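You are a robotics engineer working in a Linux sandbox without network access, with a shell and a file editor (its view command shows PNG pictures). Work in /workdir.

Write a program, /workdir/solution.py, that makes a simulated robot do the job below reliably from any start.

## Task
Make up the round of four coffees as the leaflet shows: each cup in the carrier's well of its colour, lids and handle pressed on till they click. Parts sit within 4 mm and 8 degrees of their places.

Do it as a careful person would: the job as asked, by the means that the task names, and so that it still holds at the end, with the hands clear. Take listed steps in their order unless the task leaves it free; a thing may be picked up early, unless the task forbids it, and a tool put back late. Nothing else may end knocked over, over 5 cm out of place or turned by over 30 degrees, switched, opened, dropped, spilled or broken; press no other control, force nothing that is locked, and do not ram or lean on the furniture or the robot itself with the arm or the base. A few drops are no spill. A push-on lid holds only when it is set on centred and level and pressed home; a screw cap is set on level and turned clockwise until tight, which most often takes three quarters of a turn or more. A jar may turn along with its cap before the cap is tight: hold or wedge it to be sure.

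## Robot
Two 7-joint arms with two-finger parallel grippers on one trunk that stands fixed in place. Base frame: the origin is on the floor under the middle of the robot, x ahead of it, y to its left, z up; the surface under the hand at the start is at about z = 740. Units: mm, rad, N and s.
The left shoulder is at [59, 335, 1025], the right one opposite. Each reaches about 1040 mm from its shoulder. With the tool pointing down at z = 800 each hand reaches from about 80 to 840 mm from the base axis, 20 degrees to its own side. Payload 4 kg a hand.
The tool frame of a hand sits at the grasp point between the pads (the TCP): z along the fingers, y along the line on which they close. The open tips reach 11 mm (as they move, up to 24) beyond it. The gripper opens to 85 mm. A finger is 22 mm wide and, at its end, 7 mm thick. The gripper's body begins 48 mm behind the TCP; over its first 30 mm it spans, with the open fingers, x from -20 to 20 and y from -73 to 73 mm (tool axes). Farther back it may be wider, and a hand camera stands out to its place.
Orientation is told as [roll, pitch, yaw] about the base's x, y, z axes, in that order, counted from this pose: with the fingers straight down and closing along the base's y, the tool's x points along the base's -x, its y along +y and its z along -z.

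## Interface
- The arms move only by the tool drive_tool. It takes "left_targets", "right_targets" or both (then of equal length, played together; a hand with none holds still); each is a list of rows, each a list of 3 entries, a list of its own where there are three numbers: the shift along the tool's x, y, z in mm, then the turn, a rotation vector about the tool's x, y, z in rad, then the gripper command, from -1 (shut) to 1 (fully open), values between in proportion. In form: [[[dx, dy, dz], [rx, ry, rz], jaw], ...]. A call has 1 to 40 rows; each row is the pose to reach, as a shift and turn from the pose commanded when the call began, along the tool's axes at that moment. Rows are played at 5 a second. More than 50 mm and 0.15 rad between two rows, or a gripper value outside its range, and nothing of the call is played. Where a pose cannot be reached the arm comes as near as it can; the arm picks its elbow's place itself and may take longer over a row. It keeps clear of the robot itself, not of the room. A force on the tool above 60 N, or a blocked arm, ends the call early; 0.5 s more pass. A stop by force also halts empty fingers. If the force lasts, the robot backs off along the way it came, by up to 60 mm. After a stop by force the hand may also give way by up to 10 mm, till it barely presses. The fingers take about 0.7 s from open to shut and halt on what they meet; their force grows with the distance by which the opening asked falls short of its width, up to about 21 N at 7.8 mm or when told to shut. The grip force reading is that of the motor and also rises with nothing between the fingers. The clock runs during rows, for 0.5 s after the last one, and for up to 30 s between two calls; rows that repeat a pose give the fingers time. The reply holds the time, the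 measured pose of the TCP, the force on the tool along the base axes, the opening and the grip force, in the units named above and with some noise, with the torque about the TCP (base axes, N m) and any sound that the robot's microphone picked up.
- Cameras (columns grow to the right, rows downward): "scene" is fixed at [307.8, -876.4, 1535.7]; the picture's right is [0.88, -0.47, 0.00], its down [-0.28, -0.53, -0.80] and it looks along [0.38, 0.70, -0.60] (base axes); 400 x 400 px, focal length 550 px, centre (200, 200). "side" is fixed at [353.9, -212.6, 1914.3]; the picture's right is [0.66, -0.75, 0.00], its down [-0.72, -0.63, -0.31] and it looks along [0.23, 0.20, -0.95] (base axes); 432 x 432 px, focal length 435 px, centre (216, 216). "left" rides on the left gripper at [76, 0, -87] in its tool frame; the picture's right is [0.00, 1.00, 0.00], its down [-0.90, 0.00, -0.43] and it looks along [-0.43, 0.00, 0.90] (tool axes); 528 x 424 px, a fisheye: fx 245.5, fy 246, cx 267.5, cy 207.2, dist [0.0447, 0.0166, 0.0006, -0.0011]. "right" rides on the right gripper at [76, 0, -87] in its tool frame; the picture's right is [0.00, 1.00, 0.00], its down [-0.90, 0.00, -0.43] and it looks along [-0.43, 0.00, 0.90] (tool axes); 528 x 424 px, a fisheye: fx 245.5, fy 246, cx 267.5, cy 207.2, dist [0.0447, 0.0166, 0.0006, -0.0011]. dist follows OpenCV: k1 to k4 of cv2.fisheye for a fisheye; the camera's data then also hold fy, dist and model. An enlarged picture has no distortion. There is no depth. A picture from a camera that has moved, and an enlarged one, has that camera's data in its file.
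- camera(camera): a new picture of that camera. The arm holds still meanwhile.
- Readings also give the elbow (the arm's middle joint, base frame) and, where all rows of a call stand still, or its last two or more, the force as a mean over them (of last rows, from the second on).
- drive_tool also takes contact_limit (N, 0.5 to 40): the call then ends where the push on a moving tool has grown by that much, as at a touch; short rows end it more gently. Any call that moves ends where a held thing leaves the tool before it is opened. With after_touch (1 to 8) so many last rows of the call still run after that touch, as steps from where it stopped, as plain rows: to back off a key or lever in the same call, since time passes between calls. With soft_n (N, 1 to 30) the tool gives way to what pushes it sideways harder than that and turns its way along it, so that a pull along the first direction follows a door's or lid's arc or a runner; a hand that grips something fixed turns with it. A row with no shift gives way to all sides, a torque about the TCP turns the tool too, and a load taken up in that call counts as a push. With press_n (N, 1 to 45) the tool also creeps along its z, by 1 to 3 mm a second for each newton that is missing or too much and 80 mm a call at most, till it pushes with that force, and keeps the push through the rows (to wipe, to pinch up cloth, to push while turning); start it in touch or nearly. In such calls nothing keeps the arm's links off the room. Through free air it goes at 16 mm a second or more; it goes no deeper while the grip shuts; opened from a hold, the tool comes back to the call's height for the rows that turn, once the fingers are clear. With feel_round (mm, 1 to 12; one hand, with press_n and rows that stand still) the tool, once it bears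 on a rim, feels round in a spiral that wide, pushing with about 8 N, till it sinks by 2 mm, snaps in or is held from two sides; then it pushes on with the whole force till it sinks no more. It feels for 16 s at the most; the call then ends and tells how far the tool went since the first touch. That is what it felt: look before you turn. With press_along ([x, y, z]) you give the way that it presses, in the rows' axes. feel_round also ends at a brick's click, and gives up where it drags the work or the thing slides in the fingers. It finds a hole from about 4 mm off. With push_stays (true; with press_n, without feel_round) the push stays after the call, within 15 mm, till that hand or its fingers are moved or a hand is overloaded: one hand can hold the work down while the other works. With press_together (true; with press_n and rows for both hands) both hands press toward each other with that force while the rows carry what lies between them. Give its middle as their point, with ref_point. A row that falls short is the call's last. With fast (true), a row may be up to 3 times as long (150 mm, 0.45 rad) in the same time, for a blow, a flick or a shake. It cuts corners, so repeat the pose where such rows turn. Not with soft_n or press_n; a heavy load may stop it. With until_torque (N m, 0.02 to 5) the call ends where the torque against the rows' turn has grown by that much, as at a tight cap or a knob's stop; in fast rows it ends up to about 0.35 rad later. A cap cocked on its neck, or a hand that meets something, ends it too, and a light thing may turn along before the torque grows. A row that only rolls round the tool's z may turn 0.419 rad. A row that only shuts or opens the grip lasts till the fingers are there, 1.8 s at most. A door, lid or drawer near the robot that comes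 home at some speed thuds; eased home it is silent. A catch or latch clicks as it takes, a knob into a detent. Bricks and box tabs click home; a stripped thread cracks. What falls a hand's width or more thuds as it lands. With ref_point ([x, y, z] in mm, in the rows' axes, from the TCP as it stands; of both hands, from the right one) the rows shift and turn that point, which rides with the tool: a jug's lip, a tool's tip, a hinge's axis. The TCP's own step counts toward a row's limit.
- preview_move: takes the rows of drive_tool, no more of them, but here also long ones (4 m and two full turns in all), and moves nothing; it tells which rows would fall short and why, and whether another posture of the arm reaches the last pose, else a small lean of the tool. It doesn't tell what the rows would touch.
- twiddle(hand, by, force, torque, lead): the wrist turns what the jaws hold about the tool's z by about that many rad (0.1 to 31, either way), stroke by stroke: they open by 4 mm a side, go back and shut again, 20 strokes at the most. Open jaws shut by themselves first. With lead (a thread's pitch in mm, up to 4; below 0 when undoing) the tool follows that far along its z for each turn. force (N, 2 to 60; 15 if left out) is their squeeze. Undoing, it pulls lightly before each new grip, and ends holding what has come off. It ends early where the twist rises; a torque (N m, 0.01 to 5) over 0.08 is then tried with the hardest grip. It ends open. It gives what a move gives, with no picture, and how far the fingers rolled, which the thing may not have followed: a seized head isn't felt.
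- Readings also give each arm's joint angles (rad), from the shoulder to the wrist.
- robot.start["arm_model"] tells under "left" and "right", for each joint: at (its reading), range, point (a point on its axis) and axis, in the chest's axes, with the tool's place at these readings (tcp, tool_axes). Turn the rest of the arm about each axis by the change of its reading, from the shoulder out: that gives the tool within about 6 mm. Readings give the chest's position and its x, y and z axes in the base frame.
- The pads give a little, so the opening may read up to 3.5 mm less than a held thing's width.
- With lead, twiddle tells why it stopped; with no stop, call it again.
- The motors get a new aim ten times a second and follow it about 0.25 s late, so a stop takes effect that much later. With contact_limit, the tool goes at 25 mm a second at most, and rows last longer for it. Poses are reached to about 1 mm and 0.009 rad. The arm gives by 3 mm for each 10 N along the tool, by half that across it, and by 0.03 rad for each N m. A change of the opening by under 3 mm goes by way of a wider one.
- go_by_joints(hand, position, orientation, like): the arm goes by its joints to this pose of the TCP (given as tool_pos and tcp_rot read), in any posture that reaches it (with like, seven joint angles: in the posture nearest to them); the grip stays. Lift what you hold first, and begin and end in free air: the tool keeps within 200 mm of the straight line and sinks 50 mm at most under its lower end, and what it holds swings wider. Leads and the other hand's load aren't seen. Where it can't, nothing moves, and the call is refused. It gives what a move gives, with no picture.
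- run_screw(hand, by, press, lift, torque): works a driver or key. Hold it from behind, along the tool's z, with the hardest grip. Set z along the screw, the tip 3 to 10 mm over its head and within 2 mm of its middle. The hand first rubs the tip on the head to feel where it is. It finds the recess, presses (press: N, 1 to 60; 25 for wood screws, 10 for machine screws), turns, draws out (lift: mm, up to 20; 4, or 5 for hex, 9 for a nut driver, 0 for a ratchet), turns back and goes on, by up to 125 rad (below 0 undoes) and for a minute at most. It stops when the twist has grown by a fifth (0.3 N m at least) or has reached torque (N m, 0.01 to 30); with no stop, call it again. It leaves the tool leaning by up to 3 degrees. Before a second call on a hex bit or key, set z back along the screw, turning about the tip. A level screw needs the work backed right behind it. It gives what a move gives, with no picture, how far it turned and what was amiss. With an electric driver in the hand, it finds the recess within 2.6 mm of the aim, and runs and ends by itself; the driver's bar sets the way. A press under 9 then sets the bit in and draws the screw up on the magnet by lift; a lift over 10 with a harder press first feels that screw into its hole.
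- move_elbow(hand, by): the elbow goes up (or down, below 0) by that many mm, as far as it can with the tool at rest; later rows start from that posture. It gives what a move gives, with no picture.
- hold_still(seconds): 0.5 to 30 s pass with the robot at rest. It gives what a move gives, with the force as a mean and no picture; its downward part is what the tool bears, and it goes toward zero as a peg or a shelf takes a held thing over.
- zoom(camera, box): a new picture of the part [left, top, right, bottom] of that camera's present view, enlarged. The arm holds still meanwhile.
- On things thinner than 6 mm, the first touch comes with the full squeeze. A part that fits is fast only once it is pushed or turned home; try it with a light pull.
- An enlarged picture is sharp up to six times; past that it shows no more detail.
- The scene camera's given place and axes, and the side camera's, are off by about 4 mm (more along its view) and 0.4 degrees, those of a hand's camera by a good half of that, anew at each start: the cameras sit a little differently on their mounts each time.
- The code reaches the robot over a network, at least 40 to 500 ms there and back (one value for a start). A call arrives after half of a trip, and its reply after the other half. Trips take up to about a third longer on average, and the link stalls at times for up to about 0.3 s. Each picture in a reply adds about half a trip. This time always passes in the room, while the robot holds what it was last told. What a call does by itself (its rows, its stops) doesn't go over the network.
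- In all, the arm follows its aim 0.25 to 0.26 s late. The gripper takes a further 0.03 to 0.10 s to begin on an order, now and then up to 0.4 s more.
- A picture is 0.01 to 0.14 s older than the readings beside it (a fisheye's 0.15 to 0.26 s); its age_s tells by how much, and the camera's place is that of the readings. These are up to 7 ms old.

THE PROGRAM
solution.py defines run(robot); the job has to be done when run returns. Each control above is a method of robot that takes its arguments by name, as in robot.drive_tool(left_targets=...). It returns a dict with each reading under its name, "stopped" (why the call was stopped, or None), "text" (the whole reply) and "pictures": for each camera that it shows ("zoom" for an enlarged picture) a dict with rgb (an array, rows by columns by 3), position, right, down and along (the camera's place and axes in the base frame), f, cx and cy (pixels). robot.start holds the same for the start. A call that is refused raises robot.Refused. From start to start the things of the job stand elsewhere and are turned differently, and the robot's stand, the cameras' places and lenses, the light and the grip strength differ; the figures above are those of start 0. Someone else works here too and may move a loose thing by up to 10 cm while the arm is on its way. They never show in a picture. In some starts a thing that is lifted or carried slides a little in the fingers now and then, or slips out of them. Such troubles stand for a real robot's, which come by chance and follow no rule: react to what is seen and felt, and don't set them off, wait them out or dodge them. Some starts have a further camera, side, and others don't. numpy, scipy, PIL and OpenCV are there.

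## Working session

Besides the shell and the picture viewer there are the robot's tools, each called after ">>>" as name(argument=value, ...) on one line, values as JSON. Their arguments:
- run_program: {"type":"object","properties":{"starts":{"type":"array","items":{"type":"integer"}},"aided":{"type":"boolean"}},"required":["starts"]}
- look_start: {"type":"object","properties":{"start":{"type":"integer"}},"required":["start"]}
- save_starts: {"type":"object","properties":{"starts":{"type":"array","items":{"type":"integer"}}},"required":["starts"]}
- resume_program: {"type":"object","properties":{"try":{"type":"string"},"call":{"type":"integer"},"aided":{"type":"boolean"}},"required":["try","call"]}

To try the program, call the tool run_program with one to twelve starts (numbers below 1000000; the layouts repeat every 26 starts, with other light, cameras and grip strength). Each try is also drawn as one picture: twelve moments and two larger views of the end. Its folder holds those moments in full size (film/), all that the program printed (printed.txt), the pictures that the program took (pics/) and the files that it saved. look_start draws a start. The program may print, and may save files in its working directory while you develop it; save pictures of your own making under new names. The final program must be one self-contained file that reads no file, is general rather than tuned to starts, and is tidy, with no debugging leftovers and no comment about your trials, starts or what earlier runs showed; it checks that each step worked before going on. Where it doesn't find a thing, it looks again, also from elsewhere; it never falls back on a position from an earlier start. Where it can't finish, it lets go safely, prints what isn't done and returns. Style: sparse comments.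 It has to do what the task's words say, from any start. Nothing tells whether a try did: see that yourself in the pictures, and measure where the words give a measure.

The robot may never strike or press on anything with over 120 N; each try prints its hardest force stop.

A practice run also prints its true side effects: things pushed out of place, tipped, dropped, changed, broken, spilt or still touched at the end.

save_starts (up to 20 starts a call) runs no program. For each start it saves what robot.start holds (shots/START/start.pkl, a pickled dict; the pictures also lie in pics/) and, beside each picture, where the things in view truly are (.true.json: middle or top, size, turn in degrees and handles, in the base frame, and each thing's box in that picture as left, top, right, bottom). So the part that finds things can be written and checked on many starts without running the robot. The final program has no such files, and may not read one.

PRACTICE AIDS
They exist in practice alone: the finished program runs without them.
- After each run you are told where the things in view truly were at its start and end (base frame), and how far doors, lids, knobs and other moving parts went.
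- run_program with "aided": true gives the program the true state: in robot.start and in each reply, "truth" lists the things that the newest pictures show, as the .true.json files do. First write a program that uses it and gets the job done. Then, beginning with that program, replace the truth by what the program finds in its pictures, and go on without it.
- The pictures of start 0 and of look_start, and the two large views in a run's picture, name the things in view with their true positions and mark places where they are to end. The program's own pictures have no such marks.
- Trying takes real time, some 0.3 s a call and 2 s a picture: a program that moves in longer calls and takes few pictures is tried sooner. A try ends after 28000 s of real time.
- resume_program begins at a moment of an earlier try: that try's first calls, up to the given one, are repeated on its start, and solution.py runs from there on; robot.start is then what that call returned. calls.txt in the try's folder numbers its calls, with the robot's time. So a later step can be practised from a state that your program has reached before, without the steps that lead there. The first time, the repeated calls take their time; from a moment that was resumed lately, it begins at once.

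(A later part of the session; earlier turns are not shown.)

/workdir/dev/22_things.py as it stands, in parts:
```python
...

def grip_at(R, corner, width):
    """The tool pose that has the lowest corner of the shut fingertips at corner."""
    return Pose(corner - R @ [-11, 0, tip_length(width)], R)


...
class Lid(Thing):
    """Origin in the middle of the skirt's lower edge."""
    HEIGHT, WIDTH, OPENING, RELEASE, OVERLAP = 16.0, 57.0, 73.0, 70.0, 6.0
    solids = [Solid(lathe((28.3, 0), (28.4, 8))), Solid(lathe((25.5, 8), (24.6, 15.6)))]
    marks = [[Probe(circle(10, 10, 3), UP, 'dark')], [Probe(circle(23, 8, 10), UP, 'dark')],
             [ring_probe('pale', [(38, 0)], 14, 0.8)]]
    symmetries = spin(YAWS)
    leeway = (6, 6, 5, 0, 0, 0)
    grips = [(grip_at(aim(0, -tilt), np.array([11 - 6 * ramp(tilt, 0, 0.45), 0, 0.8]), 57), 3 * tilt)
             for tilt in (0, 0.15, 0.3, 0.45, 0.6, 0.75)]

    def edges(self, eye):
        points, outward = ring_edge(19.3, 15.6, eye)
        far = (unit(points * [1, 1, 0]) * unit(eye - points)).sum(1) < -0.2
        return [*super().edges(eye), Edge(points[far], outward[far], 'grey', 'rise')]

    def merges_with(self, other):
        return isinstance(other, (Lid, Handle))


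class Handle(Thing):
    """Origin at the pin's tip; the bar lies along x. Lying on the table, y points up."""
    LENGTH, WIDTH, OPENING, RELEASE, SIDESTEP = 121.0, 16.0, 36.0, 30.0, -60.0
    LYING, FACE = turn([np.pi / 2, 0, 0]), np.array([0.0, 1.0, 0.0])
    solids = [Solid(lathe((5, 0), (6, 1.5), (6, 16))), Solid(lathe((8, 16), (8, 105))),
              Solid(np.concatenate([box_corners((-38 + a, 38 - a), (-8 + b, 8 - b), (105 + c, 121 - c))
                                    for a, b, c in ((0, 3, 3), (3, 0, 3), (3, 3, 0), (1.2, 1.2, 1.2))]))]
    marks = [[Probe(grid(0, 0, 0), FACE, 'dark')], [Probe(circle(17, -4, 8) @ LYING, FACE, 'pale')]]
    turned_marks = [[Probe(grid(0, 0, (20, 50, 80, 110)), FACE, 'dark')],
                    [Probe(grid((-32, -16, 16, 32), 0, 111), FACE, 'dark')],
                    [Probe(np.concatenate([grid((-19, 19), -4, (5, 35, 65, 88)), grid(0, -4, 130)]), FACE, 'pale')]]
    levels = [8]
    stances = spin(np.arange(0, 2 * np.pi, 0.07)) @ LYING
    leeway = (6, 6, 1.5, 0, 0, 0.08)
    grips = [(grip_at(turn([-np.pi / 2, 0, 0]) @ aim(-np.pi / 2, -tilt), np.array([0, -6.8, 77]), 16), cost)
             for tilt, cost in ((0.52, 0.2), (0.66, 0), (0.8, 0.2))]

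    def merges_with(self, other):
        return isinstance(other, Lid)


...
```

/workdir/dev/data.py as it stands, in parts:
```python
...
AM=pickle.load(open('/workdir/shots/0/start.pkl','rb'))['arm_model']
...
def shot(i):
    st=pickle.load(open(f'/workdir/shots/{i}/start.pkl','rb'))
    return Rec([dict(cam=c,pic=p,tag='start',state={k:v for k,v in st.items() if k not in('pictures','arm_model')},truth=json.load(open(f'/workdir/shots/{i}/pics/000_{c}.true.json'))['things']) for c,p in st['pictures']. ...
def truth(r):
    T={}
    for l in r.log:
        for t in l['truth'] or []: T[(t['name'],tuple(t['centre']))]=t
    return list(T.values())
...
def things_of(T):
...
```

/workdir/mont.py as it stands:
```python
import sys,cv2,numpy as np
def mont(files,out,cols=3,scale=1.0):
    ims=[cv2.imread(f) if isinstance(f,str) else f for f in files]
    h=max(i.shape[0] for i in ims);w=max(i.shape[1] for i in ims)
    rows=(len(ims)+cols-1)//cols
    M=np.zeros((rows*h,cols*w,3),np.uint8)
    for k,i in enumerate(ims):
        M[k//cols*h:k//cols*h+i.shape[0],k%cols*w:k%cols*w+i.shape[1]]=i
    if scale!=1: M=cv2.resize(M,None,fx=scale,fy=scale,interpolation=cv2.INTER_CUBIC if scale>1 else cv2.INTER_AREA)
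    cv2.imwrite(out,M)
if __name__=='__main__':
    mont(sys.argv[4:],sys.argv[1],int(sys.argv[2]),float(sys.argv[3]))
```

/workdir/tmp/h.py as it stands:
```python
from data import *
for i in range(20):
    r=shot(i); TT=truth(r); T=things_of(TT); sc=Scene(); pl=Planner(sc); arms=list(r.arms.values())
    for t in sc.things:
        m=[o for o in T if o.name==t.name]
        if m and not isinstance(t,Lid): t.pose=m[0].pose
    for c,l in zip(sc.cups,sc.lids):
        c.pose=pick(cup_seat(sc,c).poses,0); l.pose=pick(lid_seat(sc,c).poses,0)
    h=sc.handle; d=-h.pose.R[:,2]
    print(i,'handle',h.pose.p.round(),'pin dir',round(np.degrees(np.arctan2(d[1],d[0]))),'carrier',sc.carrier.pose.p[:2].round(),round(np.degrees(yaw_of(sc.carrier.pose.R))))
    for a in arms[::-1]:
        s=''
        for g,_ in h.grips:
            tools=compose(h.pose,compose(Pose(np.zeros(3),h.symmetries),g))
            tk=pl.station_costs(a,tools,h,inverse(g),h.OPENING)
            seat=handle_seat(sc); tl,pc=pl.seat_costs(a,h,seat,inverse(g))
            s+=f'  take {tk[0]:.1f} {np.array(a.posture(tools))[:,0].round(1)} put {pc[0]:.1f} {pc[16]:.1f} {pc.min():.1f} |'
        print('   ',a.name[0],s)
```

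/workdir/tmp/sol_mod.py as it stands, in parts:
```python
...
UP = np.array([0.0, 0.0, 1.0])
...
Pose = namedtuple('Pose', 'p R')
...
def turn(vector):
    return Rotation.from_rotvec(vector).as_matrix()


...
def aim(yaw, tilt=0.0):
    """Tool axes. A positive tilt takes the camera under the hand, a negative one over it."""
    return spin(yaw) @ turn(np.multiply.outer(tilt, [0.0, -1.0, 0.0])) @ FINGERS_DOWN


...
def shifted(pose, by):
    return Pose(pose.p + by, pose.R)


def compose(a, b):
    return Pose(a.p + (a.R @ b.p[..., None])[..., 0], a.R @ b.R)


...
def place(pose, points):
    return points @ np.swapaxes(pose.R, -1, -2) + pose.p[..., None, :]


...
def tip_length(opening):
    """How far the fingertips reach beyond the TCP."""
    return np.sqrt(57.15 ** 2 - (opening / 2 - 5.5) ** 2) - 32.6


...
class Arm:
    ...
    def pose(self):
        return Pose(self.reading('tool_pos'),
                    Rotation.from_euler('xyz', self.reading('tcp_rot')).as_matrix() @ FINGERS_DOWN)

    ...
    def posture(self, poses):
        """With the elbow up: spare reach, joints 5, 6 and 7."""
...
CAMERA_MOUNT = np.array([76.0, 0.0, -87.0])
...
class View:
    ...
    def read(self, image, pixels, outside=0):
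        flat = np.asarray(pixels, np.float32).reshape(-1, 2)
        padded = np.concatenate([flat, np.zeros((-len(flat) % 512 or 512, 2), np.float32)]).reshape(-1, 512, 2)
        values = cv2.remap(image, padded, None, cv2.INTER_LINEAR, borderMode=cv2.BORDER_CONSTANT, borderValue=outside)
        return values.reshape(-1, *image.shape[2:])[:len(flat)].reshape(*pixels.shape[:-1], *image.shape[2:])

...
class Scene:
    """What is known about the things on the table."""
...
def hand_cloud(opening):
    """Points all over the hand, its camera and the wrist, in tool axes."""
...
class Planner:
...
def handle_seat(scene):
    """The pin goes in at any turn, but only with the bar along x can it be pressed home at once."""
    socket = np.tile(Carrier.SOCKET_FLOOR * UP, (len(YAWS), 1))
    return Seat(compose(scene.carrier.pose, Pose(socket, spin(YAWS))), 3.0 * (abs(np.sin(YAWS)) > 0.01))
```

```bash
cd /workdir && export PYTHONPATH=dev:$PYTHONPATH OMP_NUM_THREADS=1 OPENBLAS_NUM_THREADS=1 && python3 - <<'E'
import re
f='dev/22_things.py'; s=open(f).read()
s=s.replace('''def grip_at(R, corner, width):
    """The tool pose that has the lowest corner of the shut fingertips at corner."""
    return Pose(corner - R @ [-11, 0, tip_length(width)], R)
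''','''def grip_at(R, edge, corner, width):
    """The tool pose that has an edge of the shut fingertips, given by its x, at corner."""
    return Pose(corner - R @ [edge, 0, tip_length(width)], R)
''')
s=s.replace("grip_at(aim(0, -tilt), np.array([11 - 6","grip_at(aim(0, -tilt), -11, np.array([11 - 6")
s=s.replace('''    grips = [(grip_at(turn([-np.pi / 2, 0, 0]) @ aim(-np.pi / 2, -tilt), np.array([0, -6.8, 77]), 16), cost)
             for tilt, cost in ((0.52, 0.2), (0.66, 0), (0.8, 0.2))]''','''    grips = [(grip_at(turn([-np.pi / 2, 0, 0]) @ aim(np.pi / 2, tilt), 11, np.array([0, -6.8, 77]), 16), cost)
             for tilt, cost in ((0.25, 0.8), (0.38, 0.3), (0.5, 0))]''')
s=s.replace("LENGTH, WIDTH, OPENING, RELEASE, SIDESTEP = 121.0, 16.0, 36.0, 30.0, -60.0","LENGTH, WIDTH, OPENING, RELEASE = 121.0, 16.0, 36.0, 30.0")
open(f,'w').write(s)
E
python3 tmp/h.py 2>&1 | sed 's/  */ /g' | grep -v '^ l'; python3 - <<'E'
from data import *
for g,_ in Handle.grips:
    t=compose(Pose(np.array([0,0,748.]),Handle.LYING),g); c=place(t,hand_cloud(36)); print(t.p,t.R[:,2],t.R[:,0],'low',c[:,2].min(), 'low away from the fingers',c[np.linalg.norm(c-t.p,axis=1)>70,2].min())
    print('  upright',g.p,g.R[:,2],g.R[:,0],place(g,CAMERA_MOUNT[None]))
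E
```

```text
0 handle [ 470. -138. 748.] pin dir 107 carrier [672. 1.] -91
 r take 0.0 [172.5 0.4 0.7 -1.1] put inf inf inf | take 0.0 [180.8 0.5 0.8 -0.9] put inf inf 5.2 | take 0.0 [191.1 0.6 0.9 -0.7] put inf inf 3.5 |
1 handle [403. -87. 748.] pin dir 128 carrier [647. -42.] -70
 r take 0.0 [168.7 0.4 0.7 -0.9] put inf inf inf | take 0.0 [184.6 0.5 0.8 -0.7] put inf inf 5.6 | take 0.0 [201.3 0.5 0.9 -0.6] put inf inf 4.0 |
2 handle [ 468. -126. 748.] pin dir 68 carrier [598. 7.] -90
 r take 0.7 [74.7 0.8 0.3 -1.4] put inf inf inf | take 0.6 [52.6 1.3 0.3 -0.8] put inf inf 5.6 | take 0.5 [36.3 1.6 0.5 -0.4] put inf inf 3.9 |
3 handle [ 454. -222. 748.] pin dir 78 carrier [689. -89.] -96
 r take 0.3 [80.1 0.6 0.4 -1.1] put inf inf inf | take 0.2 [76.3 0.9 0.5 -0.7] put inf inf 5.4 | take 0.0 [77. 1. 0.6 -0.5] put inf inf 3.7 |
4 handle [ 505. -246. 748.] pin dir 75 carrier [631. -36.] -103
 r take 0.2 [125.5 0.5 0.5 -1.2] put inf inf inf | take 0.1 [121.2 0.8 0.6 -0.9] put inf inf 5.5 | take 0.0 [121. 0.9 0.6 -0.7] put inf inf 3.7 |
5 handle [ 502. -259. 748.] pin dir 68 carrier [534. -95.] -14
 r take 0.3 [106.6 0.6 0.4 -1.3] put inf inf inf | take 0.2 [98.4 0.9 0.5 -0.9] put inf inf 6.4 | take 0.1 [94.9 1. 0.6 -0.6] put inf inf 4.5 |
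6 handle [ 537. -125. 748.] pin dir 103 carrier [665. 10.] -90
 r take 0.0 [214.9 0.4 0.8 -1.2] put inf inf inf | take 0.0 [209.9 0.5 0.8 -1. ] put inf inf 5.3 | take 0.0 [202.6 0.6 0.9 -0.9] put inf inf 3.5 |
7 handle [ 544. -141. 748.] pin dir 54 carrier [623. -9.] -91
 r take 0.9 [118.1 0.6 0.3 -1.8] put inf inf inf | take inf [88. 1.2 0.3 -1.1] put inf inf 5.4 | take 0.9 [63.6 1.7 0.4 -0.5] put inf inf 3.8 |
8 handle [ 536. -166. 748.] pin dir 82 carrier [634. -56.] -89
 r take 0.1 [171.7 0.5 0.6 -1.4] put inf inf inf | take 0.0 [165. 0.7 0.6 -1.1] put inf inf 5.5 | take 0.0 [162.3 0.9 0.7 -0.8] put inf inf 3.8 |
9 handle [ 604. -256. 748.] pin dir 86 carrier [ 597. -109.] -91
 r take 0.0 [191.7 0.3 0.8 -1.3] put inf inf inf | take 0.0 [188.4 0.5 0.9 -1.1] put inf inf 5.9 | take 0.0 [182.9 0.6 0.9 -0.9] put inf inf 4.3 |
10 handle [502. -95. 748.] pin dir 85 carrier [526. 41.] 98
 r take 0.1 [154.3 0.5 0.5 -1.4] put inf inf inf | take 0.1 [143.1 0.8 0.5 -1.1] put inf inf 5.8 | take 0.0 [136.4 1. 0.6 -0.8] put inf inf 4.0 |
11 handle [ 466. -142. 748.] pin dir 114 carrier [605. 7.] -153
 r take 0.0 [185.9 0.4 0.7 -1. ] put inf inf inf | take 0.0 [198.8 0.5 0.8 -0.8] put 2.6 inf 2.6 | take 0.0 [213. 0.6 0.9 -0.7] put 1.5 inf 1.5 |
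12 handle [ 649. -219. 748.] pin dir 102 carrier [414. -53.] -152
 r take 0.0 [108.8 0.3 1.1 -1.2] put inf inf inf | take 0.0 [97.6 0.4 1.2 -1.1] put inf inf inf | take 0.0 [85.6 0.5 1.3 -1. ] put inf inf inf |
13 handle [ 384. -146. 748.] pin dir 118 carrier [ 696. -132.] -94
 r take 0.1 [113.4 0.4 0.6 -0.8] put inf inf inf | take 0.0 [128.2 0.6 0.7 -0.7] put inf inf 5.4 | take 0.0 [144.3 0.6 0.8 -0.5] put inf inf 3.6 |
14 handle [ 435. -220. 748.] pin dir 99 carrier [446. -59.] -105
 r take 0.1 [115.1 0.5 0.6 -0.9] put inf inf inf | take 0.0 [125.8 0.6 0.7 -0.7] put inf inf inf | take 0.0 [138.6 0.7 0.8 -0.6] put inf inf inf |
15 handle [ 469. -201. 748.] pin dir 68 carrier [637. -31.] 5
 r take 0.6 [68.9 0.8 0.3 -1.2] put inf inf inf | take 0.4 [54.9 1.1 0.4 -0.7] put inf 2.9 2.9 | take 0.2 [46.4 1.3 0.5 -0.4] put inf 1.7 1.7 |
16 handle [ 631. -116. 748.] pin dir 109 carrier [632. 2.] 2
 r take 0.0 [105.6 0.3 1.1 -1.2] put inf inf inf | take 0.0 [96.4 0.4 1.2 -1.1] put inf 3.1 3.1 | take 0.0 [86.1 0.5 1.2 -1. ] put inf 1.8 1.8 |
17 handle [618. -91. 748.] pin dir 54 carrier [486. 56.] 109
 r take 0.8 [200.9 0.4 0.5 -2.2] put inf inf inf | take 0.6 [168.6 0.8 0.4 -1.7] put inf inf 6.0 | take 0.7 [141.6 1.4 0.4 -1.1] put inf inf 4.3 |
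18 handle [ 418. -108. 748.] pin dir 87 carrier [642. -19.] -33
 r take 0.4 [74.8 0.7 0.4 -1.2] put inf inf inf | take 0.3 [64.8 1. 0.4 -0.8] put inf inf 5.6 | take 0.1 [60.1 1.2 0.5 -0.5] put inf inf 3.8 |
19 handle [527. 2. 748.] pin dir 88 carrier [495. 137.] 107
 r take 0.0 [213.6 0.4 0.6 -1.7] put inf inf inf | take 0.1 [197.3 0.7 0.6 -1.3] put inf inf 5.5 | take 0.0 [185.5 0.9 0.6 -1.1] put inf inf 3.9 |
[  0.   -72.4  767.66] [ 0.    0.25 -0.97] [-0.   -0.97 -0.25] low 742.4877450006118 low away from the fingers 812.0722152506212
  upright [ 0.   19.66 72.4 ] [ 0.   -0.97 -0.25] [-0.   -0.25  0.97] [[ -0.    85.15 167.56]]
[  0.   -75.87 768.03] [ 0.    0.37 -0.93] [-0.   -0.93 -0.37] low 742.4342531842013 low away from the fingers 800.3990146811567
  upright [ 0.   20.03 75.87] [ 0.   -0.93 -0.37] [-0.   -0.37  0.93] [[ -0.    72.63 178.72]]
[ -0.   -79.09 767.97] [ 0.    0.48 -0.88] [-0.   -0.88 -0.48] low 742.3663619243349 low away from the fingers 785.9277298390427
  upright [-0.   19.97 79.09] [ 0.   -0.88 -0.48] [-0.   -0.48  0.88] [[ -0.    59.88 187.5 ]]
```

```bash
cd /workdir && export PYTHONPATH=dev:$PYTHONPATH OMP_NUM_THREADS=1 OPENBLAS_NUM_THREADS=1 && cat > tmp/h2.py <<'E'
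from data import *
print(np.array(AM['right']['range']).T)
for i in (12,14,13,2):
    r=shot(i); TT=truth(r); T=things_of(TT); sc=Scene(); pl=Planner(sc); a=r.arms['right']
    car=[o for o in T if o.name=='carrier'][0]; sc.carrier.pose=car.pose; h=sc.handle
    for tilt in (0.5,0.66):
        g=grip_at(turn([-np.pi / 2, 0, 0]) @ aim(np.pi / 2, tilt), 11, np.array([0, -6.8, 77]), 16)
        t=compose(Pose(np.array([0,0,748.]),Handle.LYING),g); c=place(t,hand_cloud(36))
        print(i,car.pose.p,tilt,'low',c[np.linalg.norm(c-t.p,axis=1)>70,2].min())
        tools=compose(handle_seat(sc).poses,g); P=np.array(a.posture(tools)).T; Q=np.array(a.posture(shifted(tools,85*UP))).T
        d=np.degrees(np.arctan2(tools.R[:,1,2],tools.R[:,0,2]))
        for k in np.argsort(d)[::2]:
            if P[k,0]>-20 and P[k,2]<2.1: print('   ',round(d[k]),P[k].round(1),Q[k].round(1))
E
python3 tmp/h2.py 2>&1 | sed 's/  */ /g'
```

```text
[[-3.05 -2.2 -3.05 0.03 -3.05 -2.04 -3.05]
 [ 3.05 2.2 3.05 2.53 3.05 2.04 3.05]]
12 [414. -53. 740.] 0.5 low 785.9277298390427
 -85 [74. -0.6 1.9 -2.6] [74.6 -0.6 2. -2.5]
 -62 [151.4 -0.7 1.6 -2.6] [152.1 -0.7 1.7 -2.5]
 -40 [197.2 -1. 1.3 -2.7] [196.3 -1. 1.4 -2.6]
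 -17 [87.5 -1.4 1.1 -3. ] [86.4 -1.3 1.1 -2.7]
 73 [-13.5 2. 1.1 -3. ] [-15. 1.8 1. 3. ]
 95 [98.7 1.4 1.1 2.9] [97.6 1.3 1.2 2.7]
 118 [207.4 1. 1.3 2.7] [206.6 0.9 1.4 2.6]
 140 [142.8 0.7 1.6 2.6] [143.5 0.7 1.7 2.5]
 163 [67.5 0.6 1.9 2.6] [68.2 0.6 2. 2.5]
12 [414. -53. 740.] 0.66 low 765.6693503066664
 -174 [43.4 0.3 2. 2.8] [38.4 0.3 2.2 2.7]
 -107 [47.1 -0.3 2. -2.8] [42.1 -0.4 2.1 -2.7]
 -85 [98.1 -0.5 1.7 -2.6] [92.6 -0.5 1.9 -2.5]
 -62 [170.6 -0.7 1.4 -2.6] [164.5 -0.7 1.6 -2.5]
 -40 [184.4 -0.9 1.2 -2.6] [191.7 -0.9 1.3 -2.5]
 -17 [83.2 -1.4 0.9 -2.8] [92.4 -1.2 1. -2.5]
 5 [-17.3 -2. 0.9 3.1] [-4.8 -1.8 0.8 -2.7]
 73 [-8. 2. 0.9 3.1] [4.1 1.7 0.8 2.7]
 95 [93.4 1.3 1. 2.8] [102.4 1.2 1. 2.5]
 118 [193.9 0.9 1.2 2.6] [201. 0.9 1.3 2.5]
 140 [162.6 0.7 1.5 2.6] [156.6 0.7 1.6 2.5]
 163 [92. 0.5 1.8 2.6] [86.7 0.5 1.9 2.6]
14 [446. -59. 740.] 0.5 low 785.9277298390427
 -82 [68.7 -0.6 1.9 -2.5] [69.3 -0.7 2. -2.5]
 -60 [152. -0.8 1.5 -2.6] [152.7 -0.8 1.6 -2.5]
 -38 [191.8 -1.1 1.2 -2.7] [191. -1. 1.3 -2.5]
 -15 [79.9 -1.5 1.1 -3. ] [78.7 -1.4 1.1 -2.7]
 75 [27.7 1.8 1.1 -3.1] [26.5 1.7 1. 2.9]
 98 [140.5 1.3 1.1 2.8] [139.5 1.2 1.2 2.6]
 120 [197.2 0.9 1.4 2.6] [198. 0.9 1.5 2.5]
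 142 [104.8 0.7 1.7 2.6] [105.5 0.7 1.8 2.5]
 165 [33.3 0.6 2.1 2.6] [33.8 0.6 2.2 2.5]
14 [446. -59. 740.] 0.66 low 765.6693503066664
 -105 [34.8 -0.4 2. -2.7] [29.9 -0.4 2.2 -2.6]
 -82 [91.6 -0.6 1.7 -2.6] [86.3 -0.6 1.8 -2.5]
 -60 [169.5 -0.7 1.4 -2.5] [163.4 -0.7 1.5 -2.4]
 -37 [181.5 -1. 1.1 -2.6] [188.8 -0.9 1.2 -2.4]
 -15 [78.9 -1.5 0.9 -2.8] [88.2 -1.3 1. -2.5]
 7 [-17.4 -2.2 0.9 3.1] [-4.9 -1.9 0.8 -2.8]
 75 [32. 1.8 0.9 3. ] [42.6 1.6 0.8 2.6]
 98 [134.3 1.2 1. 2.7] [142.3 1.1 1.1 2.5]
 120 [211.6 0.8 1.3 2.5] [205. 0.8 1.4 2.4]
 142 [125.4 0.6 1.6 2.5] [119.8 0.6 1.7 2.4]
 165 [58.4 0.5 1.9 2.6] [53.3 0.5 2. 2.5]
13 [ 696. -132. 740.] 0.5 low 785.9277298390427
 -60 [61. -1. 1.5 -2.2] [61.7 -1. 1.6 -2. ]
 -38 [174.4 -1.4 1.1 -2.4] [175.2 -1.3 1.1 -2.2]
 -15 [166.4 -2. 0.9 -2.8] [165.5 -1.8 0.8 -2.5]
 7 [100.2 -2.8 0.9 -3.1] [99.2 -2.7 0.7 -3. ]
 30 [103.5 2.7 0.9 3.1] [102.4 2.6 0.7 2.9]
 52 [174.3 1.9 0.9 2.7] [173.4 1.8 0.8 2.5]
 75 [164.8 1.3 1.1 2.4] [165.6 1.3 1.2 2.2]
 97 [51.6 1. 1.5 2.1] [52.2 1. 1.6 2. ]
13 [ 696. -132. 740.] 0.66 low 765.6693503066664
 -60 [68.3 -0.9 1.4 -2.1] [63.2 -0.9 1.5 -2. ]
 -38 [171.3 -1.2 1. -2.2] [165.2 -1.1 1. -2. ]
 -15 [181.1 -1.8 0.7 -2.5] [188.4 -1.6 0.7 -2.2]
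 7 [123.9 -2.7 0.6 -3. ] [132.1 -2.5 0.4 -2.7]
 30 [126.6 2.6 0.6 2.9] [134.8 2.4 0.4 2.6]
 52 [188. 1.7 0.7 2.5] [195.2 1.5 0.7 2.2]
 75 [162.6 1.2 1. 2.2] [156.6 1.1 1.1 2. ]
 97 [59.7 0.9 1.4 2.1] [54.6 0.9 1.5 2. ]
2 [598. 7. 740.] 0.5 low 785.9277298390427
 -67 [-13. -1. 2. -1.9] [-12.5 -1. 2.1 -1.8]
 -45 [91.6 -1. 1.4 -2.3] [92.2 -1. 1.5 -2.1]
 -22 [204.9 -1.4 1.1 -2.5] [205.6 -1.3 1.1 -2.3]
 0 [135.5 -2. 0.9 -2.9] [134.5 -1.9 0.8 -2.6]
 23 [69.1 -2.8 1. -3.1] [68. -2.7 0.8 -3. ]
 45 [74.5 2.7 1. 3.1] [73.4 2.6 0.8 3. ]
 67 [148.4 1.9 0.9 2.8] [147.5 1.8 0.9 2.6]
 90 [189.3 1.3 1.1 2.5] [190.1 1.3 1.2 2.3]
 113 [76.4 1. 1.5 2.2] [77.1 1. 1.6 2.1]
2 [598. 7. 740.] 0.66 low 765.6693503066664
 -67 [ 3. -0.8 1.9 -2. ] [-1.8 -0.9 2.1 -1.8]
 -45 [99.2 -0.9 1.3 -2.2] [93.8 -0.9 1.4 -2.1]
 -22 [202.2 -1.3 1. -2.3] [195.7 -1.1 1. -2.1]
 0 [149.9 -1.9 0.7 -2.6] [157.7 -1.6 0.7 -2.3]
 23 [92.6 -2.8 0.6 -3. ] [101.5 -2.6 0.4 -2.8]
 45 [97.2 2.6 0.6 3. ] [106. 2.4 0.4 2.7]
 67 [161.2 1.8 0.7 2.6] [168.8 1.5 0.7 2.3]
 90 [188.2 1.2 1. 2.3] [181.9 1.1 1.1 2.1]
 113 [85.4 0.9 1.4 2.2] [80. 0.9 1.5 2. ]
 135 [-9.1 0.8 2. 2. ] [-13.8 0.9 2.1 1.9]
```

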